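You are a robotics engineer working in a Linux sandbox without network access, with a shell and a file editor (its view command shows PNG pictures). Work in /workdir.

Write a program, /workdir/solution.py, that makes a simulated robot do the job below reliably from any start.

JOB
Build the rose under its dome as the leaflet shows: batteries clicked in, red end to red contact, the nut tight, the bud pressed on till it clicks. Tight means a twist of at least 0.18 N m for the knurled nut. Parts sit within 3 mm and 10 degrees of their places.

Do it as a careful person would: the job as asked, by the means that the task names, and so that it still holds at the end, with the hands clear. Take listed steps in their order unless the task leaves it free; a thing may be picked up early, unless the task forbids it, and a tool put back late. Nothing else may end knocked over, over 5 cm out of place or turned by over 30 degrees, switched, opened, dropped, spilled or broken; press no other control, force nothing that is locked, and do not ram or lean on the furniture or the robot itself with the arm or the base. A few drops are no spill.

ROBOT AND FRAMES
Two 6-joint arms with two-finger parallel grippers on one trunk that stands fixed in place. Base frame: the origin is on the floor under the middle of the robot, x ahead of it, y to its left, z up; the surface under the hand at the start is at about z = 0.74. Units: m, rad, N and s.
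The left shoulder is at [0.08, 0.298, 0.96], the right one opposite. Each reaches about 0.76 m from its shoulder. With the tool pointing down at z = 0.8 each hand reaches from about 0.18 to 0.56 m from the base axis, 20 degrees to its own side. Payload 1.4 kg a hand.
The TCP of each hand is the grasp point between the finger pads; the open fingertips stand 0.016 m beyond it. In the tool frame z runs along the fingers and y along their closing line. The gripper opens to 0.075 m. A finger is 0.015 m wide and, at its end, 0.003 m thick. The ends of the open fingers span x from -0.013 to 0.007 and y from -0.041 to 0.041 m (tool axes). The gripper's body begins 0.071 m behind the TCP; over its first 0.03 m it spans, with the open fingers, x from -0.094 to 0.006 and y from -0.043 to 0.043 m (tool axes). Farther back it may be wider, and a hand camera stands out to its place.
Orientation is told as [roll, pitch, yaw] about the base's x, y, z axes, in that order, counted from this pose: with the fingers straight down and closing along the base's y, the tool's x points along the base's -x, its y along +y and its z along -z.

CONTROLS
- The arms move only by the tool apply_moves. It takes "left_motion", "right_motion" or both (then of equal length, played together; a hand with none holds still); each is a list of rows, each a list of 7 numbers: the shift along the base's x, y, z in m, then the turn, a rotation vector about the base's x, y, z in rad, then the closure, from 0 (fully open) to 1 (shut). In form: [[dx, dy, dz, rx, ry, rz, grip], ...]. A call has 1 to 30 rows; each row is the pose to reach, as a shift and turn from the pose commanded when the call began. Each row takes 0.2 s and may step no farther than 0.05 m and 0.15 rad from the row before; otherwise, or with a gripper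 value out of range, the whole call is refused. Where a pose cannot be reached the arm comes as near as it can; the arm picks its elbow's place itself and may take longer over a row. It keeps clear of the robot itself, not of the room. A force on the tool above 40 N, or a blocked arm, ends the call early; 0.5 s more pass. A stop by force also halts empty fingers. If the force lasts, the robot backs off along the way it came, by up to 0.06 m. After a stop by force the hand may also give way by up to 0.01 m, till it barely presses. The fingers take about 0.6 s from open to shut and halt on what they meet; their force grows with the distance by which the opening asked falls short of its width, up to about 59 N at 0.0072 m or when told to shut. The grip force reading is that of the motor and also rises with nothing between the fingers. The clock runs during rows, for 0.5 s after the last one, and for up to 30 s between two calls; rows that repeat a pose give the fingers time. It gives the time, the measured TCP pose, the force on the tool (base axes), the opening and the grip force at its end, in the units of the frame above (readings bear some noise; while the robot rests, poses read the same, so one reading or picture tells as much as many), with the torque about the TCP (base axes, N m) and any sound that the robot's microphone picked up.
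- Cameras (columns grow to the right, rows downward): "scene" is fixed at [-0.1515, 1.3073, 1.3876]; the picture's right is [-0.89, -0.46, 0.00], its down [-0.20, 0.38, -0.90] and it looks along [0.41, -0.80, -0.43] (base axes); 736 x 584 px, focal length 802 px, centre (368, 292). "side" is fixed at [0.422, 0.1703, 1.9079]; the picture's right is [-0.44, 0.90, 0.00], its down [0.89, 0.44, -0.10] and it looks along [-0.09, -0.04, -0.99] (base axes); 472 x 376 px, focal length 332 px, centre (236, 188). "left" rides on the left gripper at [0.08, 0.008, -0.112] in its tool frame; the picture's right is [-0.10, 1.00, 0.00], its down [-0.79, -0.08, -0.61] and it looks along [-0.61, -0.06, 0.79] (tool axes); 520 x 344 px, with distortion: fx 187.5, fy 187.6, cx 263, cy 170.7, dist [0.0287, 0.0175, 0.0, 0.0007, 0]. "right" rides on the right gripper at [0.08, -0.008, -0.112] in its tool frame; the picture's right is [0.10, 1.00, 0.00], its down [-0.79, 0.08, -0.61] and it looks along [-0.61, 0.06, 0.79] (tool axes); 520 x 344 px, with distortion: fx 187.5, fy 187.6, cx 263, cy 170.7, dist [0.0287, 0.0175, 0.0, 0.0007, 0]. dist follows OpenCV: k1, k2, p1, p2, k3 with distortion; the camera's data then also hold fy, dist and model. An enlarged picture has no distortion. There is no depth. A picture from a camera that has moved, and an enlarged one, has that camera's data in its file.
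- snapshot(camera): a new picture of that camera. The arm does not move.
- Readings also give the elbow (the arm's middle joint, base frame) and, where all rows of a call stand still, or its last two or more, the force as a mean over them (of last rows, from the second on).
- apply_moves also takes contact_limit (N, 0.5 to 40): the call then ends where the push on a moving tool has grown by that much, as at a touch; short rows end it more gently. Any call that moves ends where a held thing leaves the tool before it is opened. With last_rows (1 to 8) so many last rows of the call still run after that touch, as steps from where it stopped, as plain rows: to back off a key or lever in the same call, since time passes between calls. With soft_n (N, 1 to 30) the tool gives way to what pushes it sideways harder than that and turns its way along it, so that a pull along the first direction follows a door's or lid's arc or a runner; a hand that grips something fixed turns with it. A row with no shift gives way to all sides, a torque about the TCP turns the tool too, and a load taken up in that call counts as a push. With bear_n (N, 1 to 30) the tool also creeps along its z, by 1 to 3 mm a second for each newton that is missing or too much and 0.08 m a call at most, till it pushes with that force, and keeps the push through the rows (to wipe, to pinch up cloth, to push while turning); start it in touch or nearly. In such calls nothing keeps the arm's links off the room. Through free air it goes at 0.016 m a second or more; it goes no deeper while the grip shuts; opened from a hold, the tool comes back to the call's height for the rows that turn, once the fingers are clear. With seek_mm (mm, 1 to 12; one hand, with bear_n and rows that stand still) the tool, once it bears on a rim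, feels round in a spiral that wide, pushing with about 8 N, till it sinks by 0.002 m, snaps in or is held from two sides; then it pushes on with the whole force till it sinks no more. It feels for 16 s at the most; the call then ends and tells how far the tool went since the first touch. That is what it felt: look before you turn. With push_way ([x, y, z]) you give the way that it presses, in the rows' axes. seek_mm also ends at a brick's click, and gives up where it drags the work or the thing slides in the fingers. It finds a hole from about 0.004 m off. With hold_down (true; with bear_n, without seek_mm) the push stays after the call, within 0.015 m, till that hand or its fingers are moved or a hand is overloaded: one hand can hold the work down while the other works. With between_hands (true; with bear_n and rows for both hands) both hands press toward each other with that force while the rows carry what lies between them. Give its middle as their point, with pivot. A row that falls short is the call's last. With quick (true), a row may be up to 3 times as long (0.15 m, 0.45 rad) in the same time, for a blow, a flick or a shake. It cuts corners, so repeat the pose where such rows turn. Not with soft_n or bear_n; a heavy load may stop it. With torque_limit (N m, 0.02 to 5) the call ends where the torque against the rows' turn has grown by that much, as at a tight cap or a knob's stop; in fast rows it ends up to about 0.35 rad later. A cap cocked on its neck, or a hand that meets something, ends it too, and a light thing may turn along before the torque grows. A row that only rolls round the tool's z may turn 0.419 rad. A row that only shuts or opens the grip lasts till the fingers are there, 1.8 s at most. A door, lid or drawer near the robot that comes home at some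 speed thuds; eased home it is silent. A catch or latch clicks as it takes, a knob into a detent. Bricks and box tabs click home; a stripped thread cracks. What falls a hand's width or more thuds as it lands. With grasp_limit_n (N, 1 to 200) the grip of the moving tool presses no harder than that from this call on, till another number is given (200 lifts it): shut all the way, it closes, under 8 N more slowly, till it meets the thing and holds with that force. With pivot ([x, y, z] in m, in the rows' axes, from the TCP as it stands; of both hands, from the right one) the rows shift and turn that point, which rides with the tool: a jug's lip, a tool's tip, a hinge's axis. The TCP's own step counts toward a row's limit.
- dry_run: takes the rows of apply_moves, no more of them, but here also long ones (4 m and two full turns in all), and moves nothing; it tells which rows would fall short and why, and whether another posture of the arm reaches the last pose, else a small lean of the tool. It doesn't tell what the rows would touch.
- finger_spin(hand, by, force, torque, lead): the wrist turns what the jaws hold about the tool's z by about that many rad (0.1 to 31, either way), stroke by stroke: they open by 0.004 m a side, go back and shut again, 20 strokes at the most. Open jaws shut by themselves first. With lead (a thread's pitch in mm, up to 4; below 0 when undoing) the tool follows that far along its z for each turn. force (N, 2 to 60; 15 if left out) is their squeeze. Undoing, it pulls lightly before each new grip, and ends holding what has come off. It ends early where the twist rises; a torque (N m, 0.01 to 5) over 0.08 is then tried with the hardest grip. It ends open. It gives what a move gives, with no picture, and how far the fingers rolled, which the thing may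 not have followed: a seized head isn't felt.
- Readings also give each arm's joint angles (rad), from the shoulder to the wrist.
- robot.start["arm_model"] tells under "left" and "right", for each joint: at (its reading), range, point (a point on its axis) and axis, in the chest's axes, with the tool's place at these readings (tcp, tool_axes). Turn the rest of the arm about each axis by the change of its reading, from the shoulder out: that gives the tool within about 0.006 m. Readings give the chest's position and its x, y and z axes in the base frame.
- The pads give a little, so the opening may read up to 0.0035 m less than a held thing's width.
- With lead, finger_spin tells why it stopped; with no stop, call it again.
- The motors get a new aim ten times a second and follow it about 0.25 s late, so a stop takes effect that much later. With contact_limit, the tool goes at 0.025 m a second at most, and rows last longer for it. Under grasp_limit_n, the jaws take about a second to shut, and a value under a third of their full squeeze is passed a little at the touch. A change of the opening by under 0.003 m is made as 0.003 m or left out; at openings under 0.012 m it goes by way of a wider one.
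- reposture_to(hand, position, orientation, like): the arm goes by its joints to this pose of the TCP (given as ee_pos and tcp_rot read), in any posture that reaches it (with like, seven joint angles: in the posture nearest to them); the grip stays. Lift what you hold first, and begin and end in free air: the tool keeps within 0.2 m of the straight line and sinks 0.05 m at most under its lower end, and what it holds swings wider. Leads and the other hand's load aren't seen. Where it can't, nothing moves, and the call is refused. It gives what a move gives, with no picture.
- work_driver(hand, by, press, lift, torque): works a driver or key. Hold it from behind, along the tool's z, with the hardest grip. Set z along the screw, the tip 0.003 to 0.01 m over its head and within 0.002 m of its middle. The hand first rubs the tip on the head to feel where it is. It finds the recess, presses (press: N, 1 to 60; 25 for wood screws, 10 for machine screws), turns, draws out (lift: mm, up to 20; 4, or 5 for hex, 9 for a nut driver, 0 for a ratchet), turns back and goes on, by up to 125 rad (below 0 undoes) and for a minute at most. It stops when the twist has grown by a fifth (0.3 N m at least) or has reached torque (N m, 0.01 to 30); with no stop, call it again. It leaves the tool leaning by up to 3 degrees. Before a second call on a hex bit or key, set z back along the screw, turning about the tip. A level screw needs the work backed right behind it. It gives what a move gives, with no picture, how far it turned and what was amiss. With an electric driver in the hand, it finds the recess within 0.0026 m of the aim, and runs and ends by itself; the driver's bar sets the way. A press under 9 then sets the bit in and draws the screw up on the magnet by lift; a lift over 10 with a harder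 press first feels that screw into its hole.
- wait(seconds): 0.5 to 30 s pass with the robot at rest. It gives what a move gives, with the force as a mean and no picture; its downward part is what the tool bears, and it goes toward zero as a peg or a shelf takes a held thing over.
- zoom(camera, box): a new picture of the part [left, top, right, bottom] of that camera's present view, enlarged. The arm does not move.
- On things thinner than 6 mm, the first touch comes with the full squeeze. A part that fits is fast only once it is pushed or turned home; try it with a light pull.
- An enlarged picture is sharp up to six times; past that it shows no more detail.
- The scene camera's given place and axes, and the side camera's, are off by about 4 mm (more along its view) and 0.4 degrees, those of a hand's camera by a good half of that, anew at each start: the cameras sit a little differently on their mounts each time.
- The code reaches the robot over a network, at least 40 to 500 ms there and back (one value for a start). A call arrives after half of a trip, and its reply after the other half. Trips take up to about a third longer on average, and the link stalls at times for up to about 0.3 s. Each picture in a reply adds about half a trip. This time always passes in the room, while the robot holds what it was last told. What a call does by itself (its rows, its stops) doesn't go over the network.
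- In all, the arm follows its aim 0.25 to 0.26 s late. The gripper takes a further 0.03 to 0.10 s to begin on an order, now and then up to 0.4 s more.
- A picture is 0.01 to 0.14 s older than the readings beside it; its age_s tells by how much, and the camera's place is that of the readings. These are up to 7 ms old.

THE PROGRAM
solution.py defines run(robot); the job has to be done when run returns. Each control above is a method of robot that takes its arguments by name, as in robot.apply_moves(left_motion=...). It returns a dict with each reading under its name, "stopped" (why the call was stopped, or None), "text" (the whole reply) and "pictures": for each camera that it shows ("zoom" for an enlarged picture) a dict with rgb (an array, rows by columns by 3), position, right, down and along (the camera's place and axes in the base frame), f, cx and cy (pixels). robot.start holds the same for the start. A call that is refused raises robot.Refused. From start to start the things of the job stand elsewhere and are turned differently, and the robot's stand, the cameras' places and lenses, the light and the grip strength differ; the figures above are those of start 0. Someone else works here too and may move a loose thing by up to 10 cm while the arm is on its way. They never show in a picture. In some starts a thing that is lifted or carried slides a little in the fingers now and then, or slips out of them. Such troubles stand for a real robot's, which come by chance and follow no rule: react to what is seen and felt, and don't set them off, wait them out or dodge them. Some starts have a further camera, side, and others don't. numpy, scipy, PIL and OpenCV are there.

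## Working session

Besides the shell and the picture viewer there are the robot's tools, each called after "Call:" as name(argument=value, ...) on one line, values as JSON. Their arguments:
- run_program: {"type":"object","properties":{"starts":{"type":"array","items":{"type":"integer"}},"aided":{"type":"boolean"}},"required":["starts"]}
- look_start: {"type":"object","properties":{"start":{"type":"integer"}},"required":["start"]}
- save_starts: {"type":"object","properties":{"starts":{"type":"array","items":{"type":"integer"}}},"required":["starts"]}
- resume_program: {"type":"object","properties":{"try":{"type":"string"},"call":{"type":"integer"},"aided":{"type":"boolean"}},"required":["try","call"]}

Start 0 reads:
t: 0.0
left_ee_pos: [0.2903, 0.2678, 1.0154]
left_tcp_rot: [0.005, 0.002, -0.001]
left_force: [0.0, 0.3, 0.8]
left_torque: [0.0, 0.02, -0.01]
left_width: 0.075
left_grip_force: 0.1
left_joint angles: [0.119, 0.024, 0.0, 1.66, 1.459, 1.574, 0.119]
left_elbow: [0.086, 0.2969, 1.2239]
right_ee_pos: [0.2697, -0.0446, 0.9663]
right_tcp_rot: [0.003, -0.005, 0.003]
right_force: [0.5, 0.2, -0.2]
right_torque: [0.0, 0.02, -0.01]
right_width: 0.075
right_grip_force: 0.1
right_joint angles: [0.791, 0.333, 0.0, 1.487, 1.314, 1.573, 0.787]
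right_elbow: [0.1352, -0.2241, 1.209]
chest position: [-0.0001, 0.0001, 0.9602]
chest axes: [[1.0, -0.0004, 0.0], [0.0004, 1.0, 0.0], [0.0, 0.0, 1.0]]
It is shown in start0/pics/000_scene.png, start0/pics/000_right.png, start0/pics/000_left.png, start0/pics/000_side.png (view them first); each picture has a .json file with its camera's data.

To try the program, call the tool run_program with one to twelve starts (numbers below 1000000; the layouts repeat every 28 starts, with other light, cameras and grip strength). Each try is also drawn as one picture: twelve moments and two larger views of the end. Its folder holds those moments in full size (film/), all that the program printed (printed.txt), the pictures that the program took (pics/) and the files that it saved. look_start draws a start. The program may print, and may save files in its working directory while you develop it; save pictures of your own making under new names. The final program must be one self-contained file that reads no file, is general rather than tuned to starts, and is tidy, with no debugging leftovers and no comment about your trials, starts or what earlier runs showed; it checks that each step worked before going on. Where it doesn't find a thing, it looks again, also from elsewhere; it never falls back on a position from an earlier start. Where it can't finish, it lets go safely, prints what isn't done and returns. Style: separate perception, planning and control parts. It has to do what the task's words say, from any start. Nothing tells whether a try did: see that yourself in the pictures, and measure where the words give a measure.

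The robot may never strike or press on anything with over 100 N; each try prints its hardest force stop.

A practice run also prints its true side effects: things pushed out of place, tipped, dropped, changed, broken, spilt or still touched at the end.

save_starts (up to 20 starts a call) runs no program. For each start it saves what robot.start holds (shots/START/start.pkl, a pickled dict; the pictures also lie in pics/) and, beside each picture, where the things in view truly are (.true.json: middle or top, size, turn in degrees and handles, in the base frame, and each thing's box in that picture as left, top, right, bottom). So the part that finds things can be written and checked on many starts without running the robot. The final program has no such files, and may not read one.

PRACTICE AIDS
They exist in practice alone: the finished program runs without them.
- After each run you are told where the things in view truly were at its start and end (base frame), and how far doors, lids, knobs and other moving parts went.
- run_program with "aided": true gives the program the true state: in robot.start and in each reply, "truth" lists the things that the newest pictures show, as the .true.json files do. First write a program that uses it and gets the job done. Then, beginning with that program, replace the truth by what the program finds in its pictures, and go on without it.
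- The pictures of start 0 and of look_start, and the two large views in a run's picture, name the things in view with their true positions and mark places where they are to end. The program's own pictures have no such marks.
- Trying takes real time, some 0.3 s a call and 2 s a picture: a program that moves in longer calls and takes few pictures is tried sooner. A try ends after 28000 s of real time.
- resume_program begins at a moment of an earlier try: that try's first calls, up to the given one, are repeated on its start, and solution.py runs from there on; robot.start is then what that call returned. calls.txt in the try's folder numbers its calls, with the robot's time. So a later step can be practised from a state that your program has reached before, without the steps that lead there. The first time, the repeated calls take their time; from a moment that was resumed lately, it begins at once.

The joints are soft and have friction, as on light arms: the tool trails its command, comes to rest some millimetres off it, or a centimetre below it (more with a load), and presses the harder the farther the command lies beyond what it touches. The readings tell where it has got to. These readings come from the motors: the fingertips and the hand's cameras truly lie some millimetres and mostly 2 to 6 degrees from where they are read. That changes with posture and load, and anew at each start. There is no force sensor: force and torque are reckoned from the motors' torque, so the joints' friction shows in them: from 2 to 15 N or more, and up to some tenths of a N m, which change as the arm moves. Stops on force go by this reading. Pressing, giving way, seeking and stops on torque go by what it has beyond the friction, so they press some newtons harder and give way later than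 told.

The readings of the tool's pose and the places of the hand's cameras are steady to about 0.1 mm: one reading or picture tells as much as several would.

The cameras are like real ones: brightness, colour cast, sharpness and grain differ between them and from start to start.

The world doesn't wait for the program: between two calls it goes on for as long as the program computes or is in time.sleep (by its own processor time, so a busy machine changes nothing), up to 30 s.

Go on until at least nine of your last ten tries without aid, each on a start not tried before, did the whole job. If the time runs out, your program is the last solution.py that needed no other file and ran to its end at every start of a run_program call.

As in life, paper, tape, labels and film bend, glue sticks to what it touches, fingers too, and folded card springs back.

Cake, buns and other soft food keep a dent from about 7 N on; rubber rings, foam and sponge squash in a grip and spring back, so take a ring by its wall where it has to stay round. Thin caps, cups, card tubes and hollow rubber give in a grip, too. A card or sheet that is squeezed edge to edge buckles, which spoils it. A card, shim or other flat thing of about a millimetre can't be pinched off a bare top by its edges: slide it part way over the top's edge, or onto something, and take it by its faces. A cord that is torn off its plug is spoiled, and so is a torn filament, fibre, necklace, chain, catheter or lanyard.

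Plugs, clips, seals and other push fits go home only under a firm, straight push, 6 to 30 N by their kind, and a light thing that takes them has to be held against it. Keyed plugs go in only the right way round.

```bash
cd /workdir; ls -laR . | head -60; cat start0/pics/*.json; nproc; free -g; python3 -V; pip list 2>/dev/null
```

```text
.:
total 16
drwxr-xr-x  4 agent agent 4096 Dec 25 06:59 .
drwxr-xr-x 22 root  root  4096 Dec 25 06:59 ..
drwxr-xr-x  2 agent agent 4096 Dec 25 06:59 pics
drwxr-xr-x  3 agent agent 4096 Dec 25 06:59 start0

./pics:
total 8
drwxr-xr-x 2 agent agent 4096 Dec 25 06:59 .
drwxr-xr-x 4 agent agent 4096 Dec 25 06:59 ..

./start0:
total 12
drwxr-xr-x 3 agent agent 4096 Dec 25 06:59 .
drwxr-xr-x 4 agent agent 4096 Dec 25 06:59 ..
drwxr-xr-x 2 agent agent 4096 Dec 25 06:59 pics

./start0/pics:
total 1492
drwxr-xr-x 2 agent agent   4096 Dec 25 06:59 .
drwxr-xr-x 3 agent agent   4096 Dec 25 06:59 ..
-rw-r--r-- 1 agent agent    270 Jan  1  1970 000_left.json
-rw-r--r-- 1 agent agent 265321 Jan  1  1970 000_left.png
-rw-r--r-- 1 agent agent    273 Jan  1  1970 000_right.json
-rw-r--r-- 1 agent agent 221044 Jan  1  1970 000_right.png
-rw-r--r-- 1 agent agent    200 Jan  1  1970 000_scene.json
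-rw-r--r-- 1 agent agent 696202 Jan  1  1970 000_scene.png
-rw-r--r-- 1 agent agent    197 Jan  1  1970 000_side.json
-rw-r--r-- 1 agent agent 317295 Jan  1  1970 000_side.png
{"position": [0.2109, 0.2759, 1.127], "right": [0.0982, 0.9952, 0.0039], "down": [0.7886, -0.0803, 0.6095], "along": [0.607, -0.0569, -0.7927], "f": 187.5, "cx": 263.0, "cy": 170.7, "fy": 187.6, "dist": [0.0287, 0.0175, 0.0, 0.0007, 0], "model": "radial", "age_s": 0.05}{"position": [0.1896, -0.0532, 1.0773], "right": [-0.1013, 0.9949, 0.0019], "down": [0.7841, 0.0787, 0.6156], "along": [0.6123, 0.0638, -0.7881], "f": 187.5, "cx": 263.0, "cy": 170.7, "fy": 187.6, "dist": [0.0287, 0.0175, 0.0, 0.0007, 0], "model": "radial", "age_s": 0.025}{"position": [-0.1515, 1.3073, 1.3876], "right": [-0.8885, -0.4588, 0.0], "down": [-0.1967, 0.3809, -0.9035], "along": [0.4146, -0.8027, -0.4287], "f": 802.3, "cx": 368.0, "cy": 292.0, "age_s": 0.098}{"position": [0.422, 0.1703, 1.9079], "right": [-0.4424, 0.8968, 0.0], "down": [0.8922, 0.4401, -0.1011], "along": [-0.0907, -0.0447, -0.9949], "f": 332.1, "cx": 236.0, "cy": 188.0, "age_s": 0.047}2
               total        used        free      shared  buff/cache   available
Mem:               3           0           3           0           0           3
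Swap:              0           0           0
Python 3.13.15
```

View /workdir/start0/pics/000_scene.png

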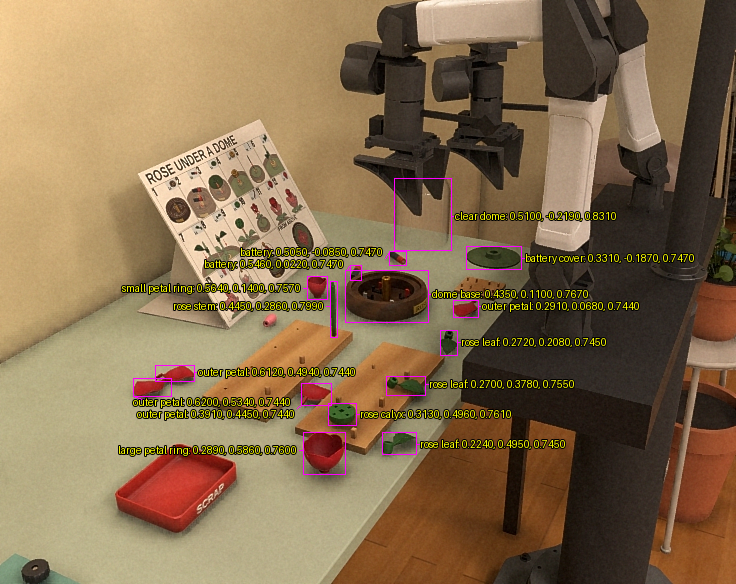

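View /workdir/start0/pics/000_right.png

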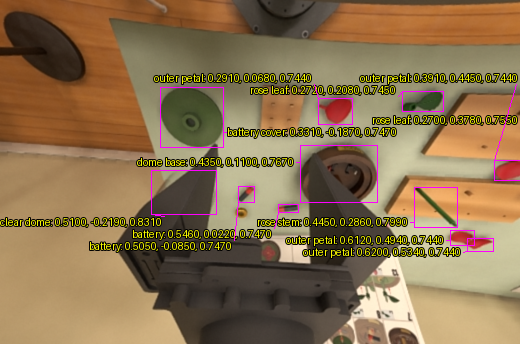

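View /workdir/start0/pics/000_left.png

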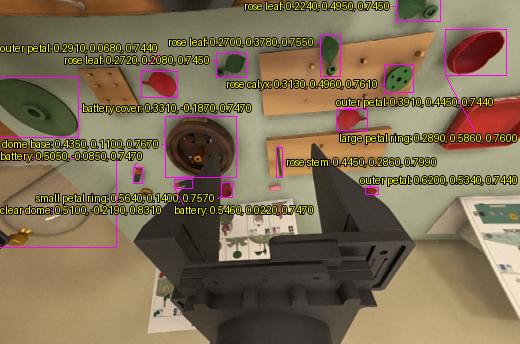

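View /workdir/start0/pics/000_side.png

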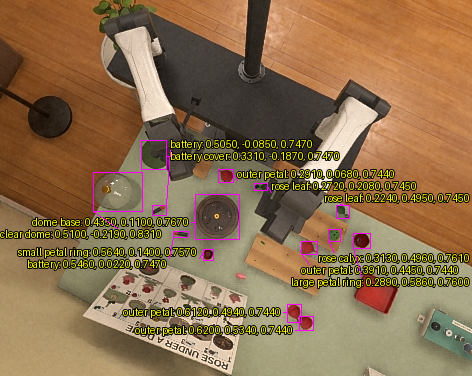

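Call:
save_starts(starts=[0,1,2,3,4,5,6,7,8,9,10,11,12,13,14,15,16,17,18,19])

```text
shots/0: start.pkl, pics/000_scene.true.json, pics/000_right.true.json, pics/000_left.true.json, pics/000_side.true.json
shots/1: start.pkl, pics/000_scene.true.json, pics/000_right.true.json, pics/000_left.true.json, pics/000_side.true.json
shots/2: start.pkl, pics/000_scene.true.json, pics/000_right.true.json, pics/000_left.true.json, pics/000_side.true.json
shots/3: start.pkl, pics/000_scene.true.json, pics/000_right.true.json, pics/000_left.true.json, pics/000_side.true.json
shots/4: start.pkl, pics/000_scene.true.json, pics/000_right.true.json, pics/000_left.true.json, pics/000_side.true.json
shots/5: start.pkl, pics/000_scene.true.json, pics/000_right.true.json, pics/000_left.true.json, pics/000_side.true.json
shots/6: start.pkl, pics/000_scene.true.json, pics/000_right.true.json, pics/000_left.true.json, pics/000_side.true.json
shots/7: start.pkl, pics/000_scene.true.json, pics/000_right.true.json, pics/000_left.true.json, pics/000_side.true.json
shots/8: start.pkl, pics/000_scene.true.json, pics/000_right.true.json, pics/000_left.true.json, pics/000_side.true.json
shots/9: start.pkl, pics/000_scene.true.json, pics/000_right.true.json, pics/000_left.true.json, pics/000_side.true.json
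shots/10: start.pkl, pics/000_scene.true.json, pics/000_right.true.json, pics/000_left.true.json, pics/000_side.true.json
shots/11: start.pkl, pics/000_scene.true.json, pics/000_right.true.json, pics/000_left.true.json, pics/000_side.true.json
shots/12: start.pkl, pics/000_scene.true.json, pics/000_right.true.json, pics/000_left.true.json, pics/000_side.true.json
shots/13: start.pkl, pics/000_scene.true.json, pics/000_right.true.json, pics/000_left.true.json, pics/000_side.true.json
shots/14: start.pkl, pics/000_scene.true.json, pics/000_right.true.json, pics/000_left.true.json, pics/000_side.true.json
shots/15: start.pkl, pics/000_scene.true.json, pics/000_right.true.json, pics/000_left.true.json, pics/000_side.true.json
shots/16: start.pkl, pics/000_scene.true.json, pics/000_right.true.json, pics/000_left.true.json, pics/000_side.true.json
shots/17: start.pkl, pics/000_scene.true.json, pics/000_right.true.json, pics/000_left.true.json, pics/000_side.true.json
shots/18: start.pkl, pics/000_scene.true.json, pics/000_right.true.json, pics/000_left.true.json, pics/000_side.true.json
shots/19: start.pkl, pics/000_scene.true.json, pics/000_right.true.json, pics/000_left.true.json, pics/000_side.true.json
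```

Call:
save_starts(starts=[20,21,22,23,24,25,26,27])

```text
shots/20: start.pkl, pics/000_scene.true.json, pics/000_right.true.json, pics/000_left.true.json, pics/000_side.true.json
shots/21: start.pkl, pics/000_scene.true.json, pics/000_right.true.json, pics/000_left.true.json, pics/000_side.true.json
shots/22: start.pkl, pics/000_scene.true.json, pics/000_right.true.json, pics/000_left.true.json, pics/000_side.true.json
shots/23: start.pkl, pics/000_scene.true.json, pics/000_right.true.json, pics/000_left.true.json, pics/000_side.true.json
shots/24: start.pkl, pics/000_scene.true.json, pics/000_right.true.json, pics/000_left.true.json, pics/000_side.true.json
shots/25: start.pkl, pics/000_scene.true.json, pics/000_right.true.json, pics/000_left.true.json, pics/000_side.true.json
shots/26: start.pkl, pics/000_scene.true.json, pics/000_right.true.json, pics/000_left.true.json, pics/000_side.true.json
shots/27: start.pkl, pics/000_scene.true.json, pics/000_right.true.json, pics/000_left.true.json, pics/000_side.true.json
```

```bash
cd /workdir; ls shots/0 shots/0/pics; python3 -c "
import json
for c in ['side','scene']:
    d=json.load(open(f'shots/0/pics/000_{c}.true.json'))
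    print(type(d))
    for x in (d if isinstance(d,list) else d.items()): print(x)
import pickle
s=pickle.load(open('shots/0/start.pkl','rb'))
for k,v in s.items():
    if k!='pictures': print(k,v)
print({k:{a:(b if a!='rgb' else b.shape) for a,b in v.items()} for k,v in s['pictures'].items()})
"; python3 -c "
import numpy, scipy, cv2, PIL; print(numpy.__version__, scipy.__version__, cv2.__version__, PIL.__version__)"; python3 -c "import matplotlib" ; python3 -c "import torch"; python3 -c "import sklearn"; which gcc g++ cc
```

```text
shots/0:
pics
start.pkl

shots/0/pics:
000_left.json
000_left.png
000_left.true.json
000_right.json
000_right.png
000_right.true.json
000_scene.json
000_scene.png
000_scene.true.json
000_side.json
000_side.png
000_side.true.json
<class 'dict'>
('time_s', 0.0)
('things', [{'name': 'dome base', 'centre': [0.435, 0.11, 0.767], 'size': [0.152, 0.152, 0.054], 'yaw': -95.0, 'tilt': 0, 'foot_top_z': [0.74, 0.794], 'box': [195, 194, 239, 239]}, {'name': 'battery cover', 'centre': [0.331, -0.187, 0.747], 'size': [0.112, 0.112, 0.014], 'yaw': 110.0, 'tilt': 0, 'foot_top_z': [0.74, 0.754], 'box': [141, 140, 166, 169]}, {'name': 'rose stem', 'centre': [0.445, 0.286, 0.799], 'size': [0.006, 0.006, 0.112], 'yaw': -89.0, 'tilt': 0, 'foot_top_z': [0.743, 0.855]}, {'name': 'rose leaf', 'centre': [0.224, 0.495, 0.745], 'size': [0.057, 0.03, 0.022], 'yaw': -115.0, 'tilt': 24, 'foot_top_z': [0.722, 0.768], 'box': [336, 205, 349, 218]}, {'name': 'rose leaf', 'centre': [0.272, 0.208, 0.745], 'size': [0.057, 0.03, 0.022], 'yaw': 107.0, 'tilt': 24, 'foot_top_z': [0.722, 0.768], 'box': [254, 183, 267, 190]}, {'name': 'rose leaf', 'centre': [0.27, 0.378, 0.755], 'size': [0.057, 0.03, 0.022], 'yaw': -164.0, 'tilt': 28, 'foot_top_z': [0.731, 0.779]}, {'name': 'rose calyx',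 'centre': [0.313, 0.496, 0.761], 'size': [0.039, 0.039, 0.019], 'yaw': -114.0, 'tilt': 0, 'foot_top_z': [0.752, 0.771], 'box': [328, 229, 340, 241]}, {'name': 'outer petal', 'centre': [0.62, 0.534, 0.744], 'size': [0.031, 0.045, 0.053], 'yaw': 78.0, 'tilt': 60, 'foot_top_z': [0.715, 0.772], 'box': [299, 316, 313, 330]}, {'name': 'outer petal', 'centre': [0.391, 0.445, 0.744], 'size': [0.031, 0.045, 0.053], 'yaw': -83.0, 'tilt': 66, 'foot_top_z': [0.718, 0.771], 'box': [301, 241, 317, 254]}, {'name': 'outer petal', 'centre': [0.612, 0.494, 0.744], 'size': [0.031, 0.045, 0.053], 'yaw': -141.0, 'tilt': 66, 'foot_top_z': [0.718, 0.771], 'box': [287, 304, 301, 322]}, {'name': 'outer petal', 'centre': [0.291, 0.068, 0.744], 'size': [0.031, 0.045, 0.053], 'yaw': 89.0, 'tilt': 66, 'foot_top_z': [0.718, 0.771], 'box': [218, 169, 233, 182]}, {'name': 'large petal ring', 'centre': [0.289, 0.586, 0.76], 'size': [0.053, 0.053, 0.04], 'yaw': 100.0, 'tilt': 0, 'foot_top_z': [0.74, 0.78], 'box': [353, 233, 370, 248]}, {'name': 'small petal ring', 'centre': [0.564, 0.14, 0.757], 'size': [0.037, 0.037, 0.035], 'yaw': -157.0, 'tilt': 0, 'foot_top_z': [0.74, 0.775], 'box': [203, 249, 213, 260]}, {'name': 'clear dome', 'centre': [0.51, -0.219, 0.831], 'size': [0.122, 0.122, 0.182], 'yaw': -50.0, 'tilt': 0, 'foot_top_z': [0.74, 0.922], 'box': [93, 172, 142, 211]}, {'name': 'battery', 'centre': [0.546, 0.022, 0.747], 'size': [0.05, 0.014, 0.014], 'yaw': -74.0, 'tilt': 0, 'foot_top_z': [0.74, 0.754], 'box': [173, 231, 188, 237]}, {'name': 'battery', 'centre': [0.505, -0.085, 0.747], 'size': [0.05, 0.014, 0.014], 'yaw': 146.0, 'tilt': 0, 'foot_top_z': [0.74, 0.754], 'box': [152, 205, 166, 215]}])
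<class 'dict'>
('time_s', 0.0)
('things', [{'name': 'dome base', 'centre': [0.435, 0.11, 0.767], 'size': [0.152, 0.152, 0.054], 'yaw': -95.0, 'tilt': 0, 'foot_top_z': [0.74, 0.794], 'box': [345, 270, 428, 322]}, {'name': 'battery cover', 'centre': [0.331, -0.187, 0.747], 'size': [0.112, 0.112, 0.014], 'yaw': 110.0, 'tilt': 0, 'foot_top_z': [0.74, 0.754], 'box': [466, 246, 521, 269]}, {'name': 'rose stem', 'centre': [0.445, 0.286, 0.799], 'size': [0.006, 0.006, 0.112], 'yaw': -89.0, 'tilt': 0, 'foot_top_z': [0.743, 0.855], 'box': [330, 281, 337, 337]}, {'name': 'rose leaf', 'centre': [0.224, 0.495, 0.745], 'size': [0.057, 0.03, 0.022], 'yaw': -115.0, 'tilt': 24, 'foot_top_z': [0.722, 0.768], 'box': [382, 432, 416, 454]}, {'name': 'rose leaf', 'centre': [0.272, 0.208, 0.745], 'size': [0.057, 0.03, 0.022], 'yaw': 107.0, 'tilt': 24, 'foot_top_z': [0.722, 0.768], 'box': [440, 330, 457, 355]}, {'name': 'rose leaf', 'centre': [0.27, 0.378, 0.755], 'size': [0.057, 0.03, 0.022], 'yaw': -164.0, 'tilt': 28, 'foot_top_z': [0.731, 0.779], 'box': [386, 376, 425, 395]}, {'name': 'rose calyx', 'centre': [0.313, 0.496, 0.761], 'size': [0.039, 0.039, 0.019], 'yaw': -114.0, 'tilt': 0, 'foot_top_z': [0.752, 0.771], 'box': [328, 403, 356, 425]}, {'name': 'outer petal', 'centre': [0.62, 0.534, 0.744], 'size': [0.031, 0.045, 0.053], 'yaw': 78.0, 'tilt': 60, 'foot_top_z': [0.715, 0.772], 'box': [133, 378, 171, 396]}, {'name': 'outer petal', 'centre': [0.391, 0.445, 0.744], 'size': [0.031, 0.045, 0.053], 'yaw': -83.0, 'tilt': 66, 'foot_top_z': [0.718, 0.771], 'box': [301, 383, 331, 405]}, {'name': 'outer petal', 'centre': [0.612, 0.494, 0.744], 'size': [0.031, 0.045, 0.053], 'yaw': -141.0, 'tilt': 66, 'foot_top_z': [0.718, 0.771], 'box': [155, 365, 194, 381]}, {'name': 'outer petal', 'centre': [0.291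, 0.068, 0.744], 'size': [0.031, 0.045, 0.053], 'yaw': 89.0, 'tilt': 66, 'foot_top_z': [0.718, 0.771], 'box': [453, 300, 478, 317]}, {'name': 'large petal ring', 'centre': [0.289, 0.586, 0.76], 'size': [0.053, 0.053, 0.04], 'yaw': 100.0, 'tilt': 0, 'foot_top_z': [0.74, 0.78], 'box': [303, 432, 345, 474]}, {'name': 'small petal ring', 'centre': [0.564, 0.14, 0.757], 'size': [0.037, 0.037, 0.035], 'yaw': -157.0, 'tilt': 0, 'foot_top_z': [0.74, 0.775], 'box': [307, 276, 327, 299]}, {'name': 'clear dome', 'centre': [0.51, -0.219, 0.831], 'size': [0.122, 0.122, 0.182], 'yaw': -50.0, 'tilt': 0, 'foot_top_z': [0.74, 0.922], 'box': [394, 178, 451, 250]}, {'name': 'battery', 'centre': [0.546, 0.022, 0.747], 'size': [0.05, 0.014, 0.014], 'yaw': -74.0, 'tilt': 0, 'foot_top_z': [0.74, 0.754], 'box': [350, 265, 361, 280]}, {'name': 'battery', 'centre': [0.505, -0.085, 0.747], 'size': [0.05, 0.014, 0.014], 'yaw': 146.0, 'tilt': 0, 'foot_top_z': [0.74, 0.754], 'box': [389, 251, 406, 265]}])
stopped None
text t: 0.0
left_ee_pos: [0.2903, 0.2678, 1.0154]
left_tcp_rot: [0.005, 0.002, -0.001]
left_force: [0.0, 0.3, 0.8]
left_torque: [0.0, 0.02, -0.01]
left_width: 0.075
left_grip_force: 0.1
left_joint angles: [0.119, 0.024, 0.0, 1.66, 1.459, 1.574, 0.119]
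left_elbow: [0.086, 0.2969, 1.2239]
right_ee_pos: [0.2697, -0.0446, 0.9663]
right_tcp_rot: [0.003, -0.005, 0.003]
right_force: [0.5, 0.2, -0.2]
right_torque: [0.0, 0.02, -0.01]
right_width: 0.075
right_grip_force: 0.1
right_joint angles: [0.791, 0.333, 0.0, 1.487, 1.314, 1.573, 0.787]
right_elbow: [0.1352, -0.2241, 1.209]
chest position: [-0.0001, 0.0001, 0.9602]
chest axes: [[1.0, -0.0004, 0.0], [0.0004, 1.0, 0.0], [0.0, 0.0, 1.0]]
t 0.0
left_ee_pos [0.2903, 0.2678, 1.0154]
left_tcp_rot [0.005, 0.002, -0.001]
left_force [0.0, 0.3, 0.8]
left_torque [0.0, 0.02, -0.01]
left_width 0.075
left_grip_force 0.1
left_joint angles [0.119, 0.024, 0.0, 1.66, 1.459, 1.574, 0.119]
left_elbow [0.086, 0.2969, 1.2239]
right_ee_pos [0.2697, -0.0446, 0.9663]
right_tcp_rot [0.003, -0.005, 0.003]
right_force [0.5, 0.2, -0.2]
right_torque [0.0, 0.02, -0.01]
right_width 0.075
right_grip_force 0.1
right_joint angles [0.791, 0.333, 0.0, 1.487, 1.314, 1.573, 0.787]
right_elbow [0.1352, -0.2241, 1.209]
chest position [-0.0001, 0.0001, 0.9602]
chest axes [[1.0, -0.0004, 0.0], [0.0004, 1.0, 0.0], [0.0, 0.0, 1.0]]
arm_model {'left': {'at': [0.11938, 0.02426, 0.0, 1.66016, 1.45927, 1.57499, 0.11816], 'range': [[-2.58309, 3.01942], [-1.53589, 2.05949], [0.0, 0.0], [0.03491, 3.05433], [-1.53589, 1.53589], [0.03491, 3.10669], [-2.05949, 2.05949]], 'point': [[0.06, 0.3, -0.0409], [0.0799, 0.2976, 0.0], [0.0799, 0.2976, 0.0], [0.0862, 0.2968, 0.2639], [0.3347, 0.2671, 0.2958], [0.3737, 0.2624, 0.2217], [0.3345, 0.2672, 0.1865]], 'axis': [[0.0, 0.0, -1.0], [0.119, 0.9929, 0.0], [0.0, 0.0, 0.0], [0.119, 0.9929, 0.0], [0.119, 0.9929, 0.0], [0.9929, -0.119, -0.0021], [0.0016, -0.0044, 1.0]], 'slides': [False, False, False, False, False, False, False], 'tcp': [0.2902, 0.2679, 0.0555], 'tool_axes': [[-1.0, 0.0011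, 0.0016], [0.0011, 1.0, 0.0044], [-0.0016, 0.0044, -1.0]]}, 'right': {'at': [0.79011, 0.33371, 0.0, 1.4872, 1.31458, 1.57272, 0.78645], 'range': [[-2.58309, 3.01942], [-1.53589, 2.05949], [0.0, 0.0], [0.03491, 3.05433], [-1.53589, 1.53589], [0.03491, 3.10669], [-2.05949, 2.05949]], 'point': [[0.06, -0.3, -0.0409], [0.0741, -0.2858, 0.0], [0.0741, -0.2858, 0.0], [0.1349, -0.2243, 0.2494], [0.3124, -0.0451, 0.2469], [0.3405, -0.0168, 0.1731], [0.3129, -0.0447, 0.1376]], 'axis': [[0.0, 0.0, 1.0], [-0.7105, 0.7037, 0.0], [0.0, 0.0, 0.0], [-0.7105, 0.7037, 0.0], [-0.7105, 0.7037, 0.0], [-0.7037, -0.7105, -0.0059], [0.0056, 0.0028, -1.0]], 'slides': [False, False, False, False, False, False, False], 'tcp': [0.2697, -0.0445, 0.0063], 'tool_axes': [[-1.0, -0.0037, -0.0056], [-0.0037, 1.0, 0.0028], [0.0056, 0.0028, -1.0]]}}
{'scene': {'position': array([-0.1515,  1.3073,  1.3876]), 'right': array([-0.8885, -0.4588,  0.    ]), 'down': array([-0.1967,  0.3809, -0.9035]), 'along': array([ 0.4146, -0.8027, -0.4287]), 'f': 802.3, 'cx': 368.0, 'cy': 292.0, 'age_s': 0.098, 'rgb': (584, 736, 3)}, 'right': {'position': array([ 0.1896, -0.0532,  1.0773]), 'right': array([-0.1013,  0.9949,  0.0019]), 'down': array([0.7841, 0.0787, 0.6156]), 'along': array([ 0.6123,  0.0638, -0.7881]), 'f': 187.5, 'cx': 263.0, 'cy': 170.7, 'fy': 187.6, 'dist': array([0.0287, 0.0175, 0.    , 0.0007, 0.    ]), 'model': 'radial', 'age_s': 0.025, 'rgb': (344, 520, 3)}, 'left': {'position': array([0.2109, 0.2759, 1.127 ]), 'right': array([0.0982, 0.9952, 0.0039]), 'down': array([ 0.7886, -0.0803,  0.6095]), 'along': array([ 0.607 , -0.0569, -0.7927]), 'f': 187.5, 'cx': 263.0, 'cy': 170.7, 'fy': 187.6, 'dist': array([0.0287, 0.0175, 0.    , 0.0007, 0.    ]), 'model': 'radial', 'age_s': 0.05, 'rgb': (344, 520, 3)},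 'side': {'position': array([0.422 , 0.1703, 1.9079]), 'right': array([-0.4424,  0.8968,  0.    ]), 'down': array([ 0.8922,  0.4401, -0.1011]), 'along': array([-0.0907, -0.0447, -0.9949]), 'f': 332.1, 'cx': 236.0, 'cy': 188.0, 'age_s': 0.047, 'rgb': (376, 472, 3)}}
2.3.5 1.16.1 4.12.0 12.3.0Traceback (most recent call last):
  File "<string>", line 1, in <module>
    import matplotlib
ModuleNotFoundError: No module named 'matplotlib'
Traceback (most recent call last):
  File "<string>", line 1, in <module>
    import torch
ModuleNotFoundError: No module named 'torch'
Traceback (most recent call last):
  File "<string>", line 1, in <module>
    import sklearn
ModuleNotFoundError: No module named 'sklearn'
which: no gcc in (/usr/local/sbin:/usr/local/bin:/usr/sbin:/usr/bin:/sbin:/bin)
which: no g++ in (/usr/local/sbin:/usr/local/bin:/usr/sbin:/usr/bin:/sbin:/bin)
which: no cc in (/usr/local/sbin:/usr/local/bin:/usr/sbin:/usr/bin:/sbin:/bin)
```

```bash
cd /workdir; cat > solution.py <<'E'
def run(robot):
    robot.zoom(camera="scene", box=[130,110,340,330])
    robot.zoom(camera="scene", box=[140,140,240,240])
    robot.zoom(camera="scene", box=[210,120,310,220])
    robot.zoom(camera="scene", box=[160,200,260,300])
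    robot.zoom(camera="scene", box=[230,170,330,270])
    robot.zoom(camera="side", box=[60,260,250,376])
    robot.zoom(camera="side", box=[80,265,160,345])
    robot.zoom(camera="side", box=[150,290,245,376])
    robot.zoom(camera="side", box=[185,185,250,250])
    robot.zoom(camera="scene", box=[330,240,450,330])
    robot.zoom(camera="scene", box=[280,340,450,480])
    robot.zoom(camera="scene", box=[200,260,370,430])
    robot.zoom(camera="scene", box=[380,160,540,330])
E
```

```text
(no output)
```

Call:
run_program(starts=[0])

```text
start 0: the program ran to its end; ended at 2 s after 13 calls; force stops 0; side effects: none; picture: runs/003_start0/film.png
truly, at the start (base frame, m): dome base middle [0.435, 0.11, 0.767], turned -95.0 degrees; battery cover middle [0.331, -0.187, 0.747], turned 110.0 degrees; rose stem middle [0.445, 0.286, 0.799], turned -89.0 degrees; rose leaf middle [0.224, 0.495, 0.745], turned -115.0 degrees; rose leaf middle [0.272, 0.208, 0.745], turned 107.0 degrees; rose leaf middle [0.27, 0.378, 0.755], turned -164.0 degrees; rose calyx middle [0.313, 0.496, 0.761], turned -114.0 degrees; outer petal middle [0.62, 0.534, 0.744], turned 78.0 degrees; outer petal middle [0.391, 0.445, 0.744], turned -83.0 degrees; outer petal middle [0.612, 0.494, 0.744], turned -141.0 degrees; outer petal middle [0.291, 0.068, 0.744], turned 89.0 degrees; large petal ring middle [0.289, 0.586, 0.76], turned 100.0 degrees; small petal ring middle [0.564, 0.14, 0.757], turned -157.0 degrees; clear dome middle [0.51, -0.219, 0.831], turned -50.0 degrees; battery middle [0.546, 0.022, 0.747], turned -74.0 degrees; battery middle [0.505, -0.085, 0.747], turned 146.0 degrees
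truly, at the end (base frame, m): dome base middle [0.435, 0.11, 0.767], turned -95.0 degrees; battery cover middle [0.331, -0.187, 0.747], turned 110.0 degrees; rose stem middle [0.445, 0.286, 0.799], turned -89.0 degrees; rose leaf middle [0.224, 0.495, 0.745], turned -115.0 degrees; rose leaf middle [0.272, 0.208, 0.745], turned 107.0 degrees; rose leaf middle [0.27, 0.378, 0.755], turned -164.0 degrees; rose calyx middle [0.313, 0.496, 0.761], turned -114.0 degrees; outer petal middle [0.62, 0.534, 0.744], turned 78.0 degrees; outer petal middle [0.391, 0.445, 0.744], turned -83.0 degrees; outer petal middle [0.612, 0.494, 0.744], turned -141.0 degrees; outer petal middle [0.291, 0.068, 0.744], turned 89.0 degrees; large petal ring middle [0.289, 0.586, 0.76], turned 100.0 degrees; small petal ring middle [0.564, 0.14, 0.757], turned -157.0 degrees; clear dome middle [0.51, -0.219, 0.831], turned -50.0 degrees; battery middle [0.546, 0.022, 0.747], turned -74.0 degrees; battery middle [0.505, -0.085, 0.747], turned 146.0 degrees
```

```bash
cd /workdir; ls -R runs/003_start0; cat runs/003_start0/calls.txt; python3 -c "
from PIL import Image; import glob
for f in sorted(glob.glob('runs/003_start0/pics/*.png')): print(f, Image.open(f).size)"
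```

```text
runs/003_start0:
calls.txt
film
film.png
pics
printed.txt
solution.py

runs/003_start0/film:
00_0s.png
01_0s.png
02_0s.png
03_0s.png
04_0s.png
05_0s.png
06_2s.png
07_2s.png
08_2s.png
09_2s.png
10_2s.png
11_2s.png

runs/003_start0/pics:
000_left.json
000_left.png
000_right.json
000_right.png
000_scene.json
000_scene.png
000_side.json
000_side.png
001_zoom.json
001_zoom.png
002_zoom.json
002_zoom.png
003_zoom.json
003_zoom.png
004_zoom.json
004_zoom.png
005_zoom.json
005_zoom.png
006_zoom.json
006_zoom.png
007_zoom.json
007_zoom.png
008_zoom.json
008_zoom.png
009_zoom.json
009_zoom.png
010_zoom.json
010_zoom.png
011_zoom.json
011_zoom.png
012_zoom.json
012_zoom.png
013_zoom.json
013_zoom.png
1 0.1 s zoom
2 0.3 s zoom
3 0.5 s zoom
4 0.7 s zoom
5 0.8 s zoom
6 1.0 s zoom
7 1.2 s zoom
8 1.4 s zoom
9 1.5 s zoom
10 1.7 s zoom
11 1.9 s zoom
12 2.1 s zoom
13 2.3 s zoom
runs/003_start0/pics/000_left.png (520, 344)
runs/003_start0/pics/000_right.png (520, 344)
runs/003_start0/pics/000_scene.png (736, 584)
runs/003_start0/pics/000_side.png (472, 376)
runs/003_start0/pics/001_zoom.png (736, 584)
runs/003_start0/pics/002_zoom.png (736, 584)
runs/003_start0/pics/003_zoom.png (736, 584)
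runs/003_start0/pics/004_zoom.png (736, 584)
runs/003_start0/pics/005_zoom.png (736, 584)
runs/003_start0/pics/006_zoom.png (472, 376)
runs/003_start0/pics/007_zoom.png (472, 376)
runs/003_start0/pics/008_zoom.png (472, 376)
runs/003_start0/pics/009_zoom.png (472, 376)
runs/003_start0/pics/010_zoom.png (736, 584)
runs/003_start0/pics/011_zoom.png (736, 584)
runs/003_start0/pics/012_zoom.png (736, 584)
runs/003_start0/pics/013_zoom.png (736, 584)
```

View /workdir/runs/003_start0/film.png

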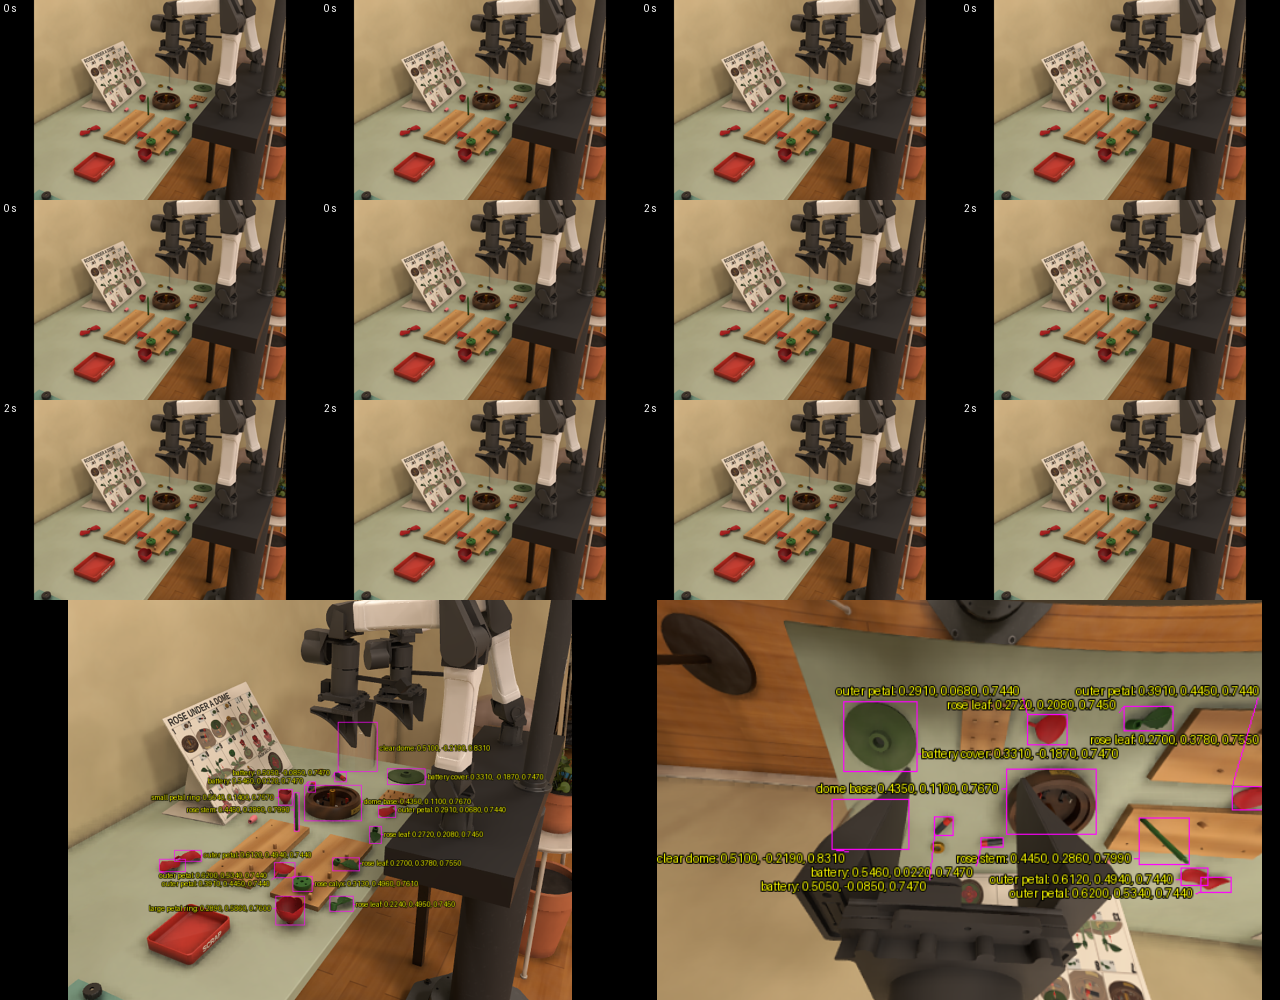

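View /workdir/runs/003_start0/pics/001_zoom.png

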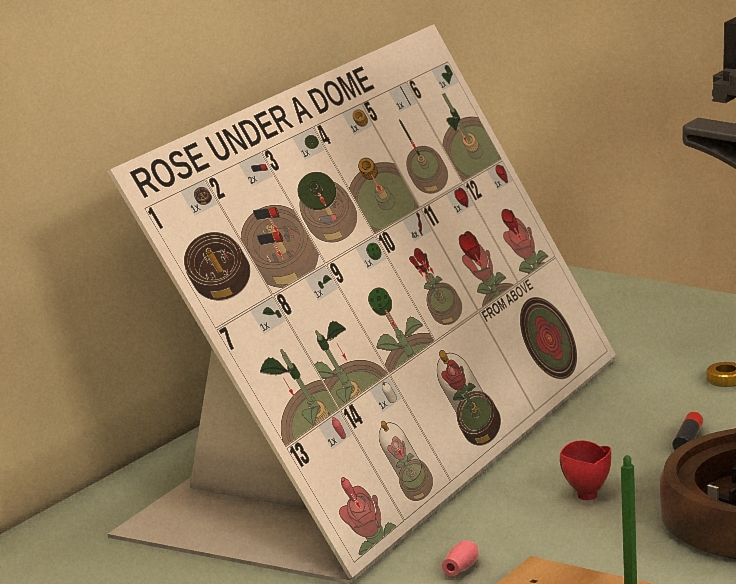

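View /workdir/runs/003_start0/pics/006_zoom.png

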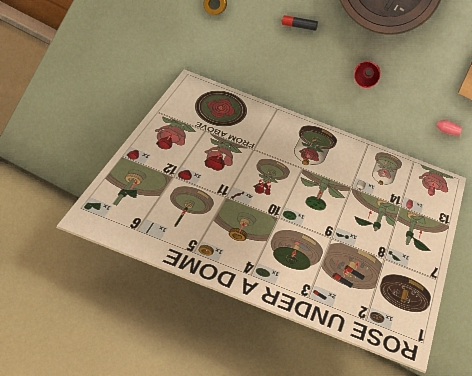

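View /workdir/runs/003_start0/pics/010_zoom.png

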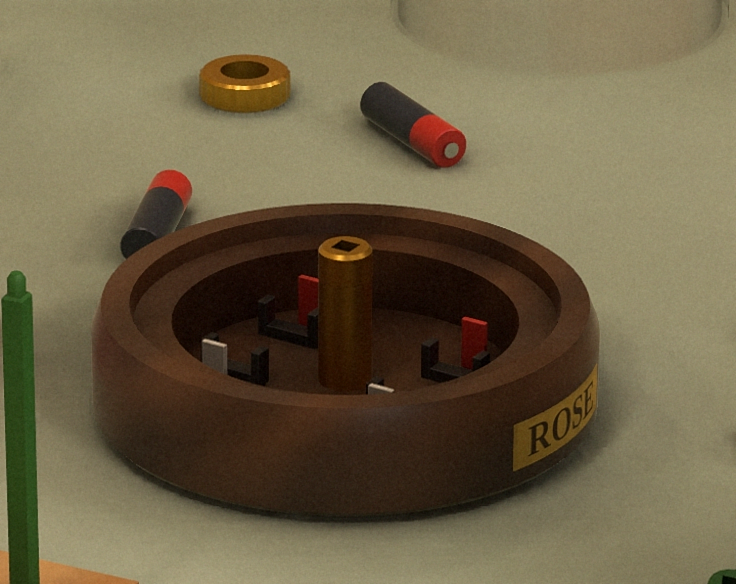

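View /workdir/runs/003_start0/pics/011_zoom.png

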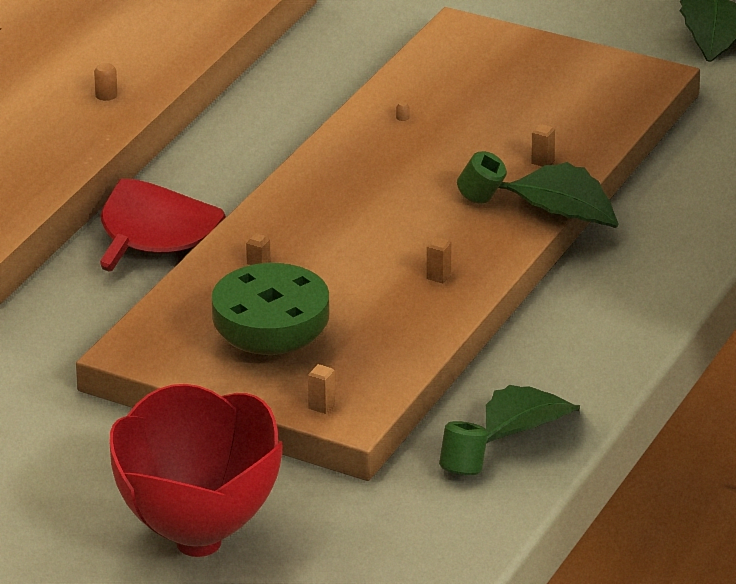

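```bash
cd /workdir; mkdir -p tmp; cat > mont.py <<'E'
import sys, cv2, numpy as np
def montage(ims, cols, w=None):
    ims=[cv2.imread(i) if isinstance(i,str) else i for i in ims]
    if w: ims=[cv2.resize(i,(w,int(i.shape[0]*w/i.shape[1])),interpolation=cv2.INTER_AREA if w<i.shape[1] else cv2.INTER_CUBIC) for i in ims]
    H=max(i.shape[0] for i in ims); W=max(i.shape[1] for i in ims)
    rows=(len(ims)+cols-1)//cols
    out=np.zeros((rows*H,cols*W,3),np.uint8)
    for k,i in enumerate(ims):
        out[k//cols*H:k//cols*H+i.shape[0],k%cols*W:k%cols*W+i.shape[1]]=i
    return out
if __name__=='__main__':
    out,cols,w=sys.argv[1],int(sys.argv[2]),int(sys.argv[3])
    cv2.imwrite(out,montage(sys.argv[4:],cols,w or None))
E
P=runs/003_start0/pics; python3 mont.py tmp/a.jpg 2 0 $P/002_zoom.png $P/003_zoom.png $P/004_zoom.png $P/005_zoom.png; python3 mont.py tmp/b.jpg 2 0 $P/012_zoom.png $P/013_zoom.png $P/009_zoom.png; cat $P/002_zoom.json $P/001_zoom.json
```

```text
{"position": [-0.1515, 1.3073, 1.3876], "right": [-0.8885, -0.4588, 0.0], "down": [-0.1967, 0.3809, -0.9035], "along": [0.4146, -0.8027, -0.4287], "f": 4685.2, "cx": 1407.5, "cy": 887.7, "age_s": 0.044}{"position": [-0.1515, 1.3073, 1.3876], "right": [-0.8885, -0.4588, 0.0], "down": [-0.1967, 0.3809, -0.9035], "along": [0.4146, -0.8027, -0.4287], "f": 2129.6, "cx": 721.1, "cy": 483.1, "age_s": 0.054}
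```

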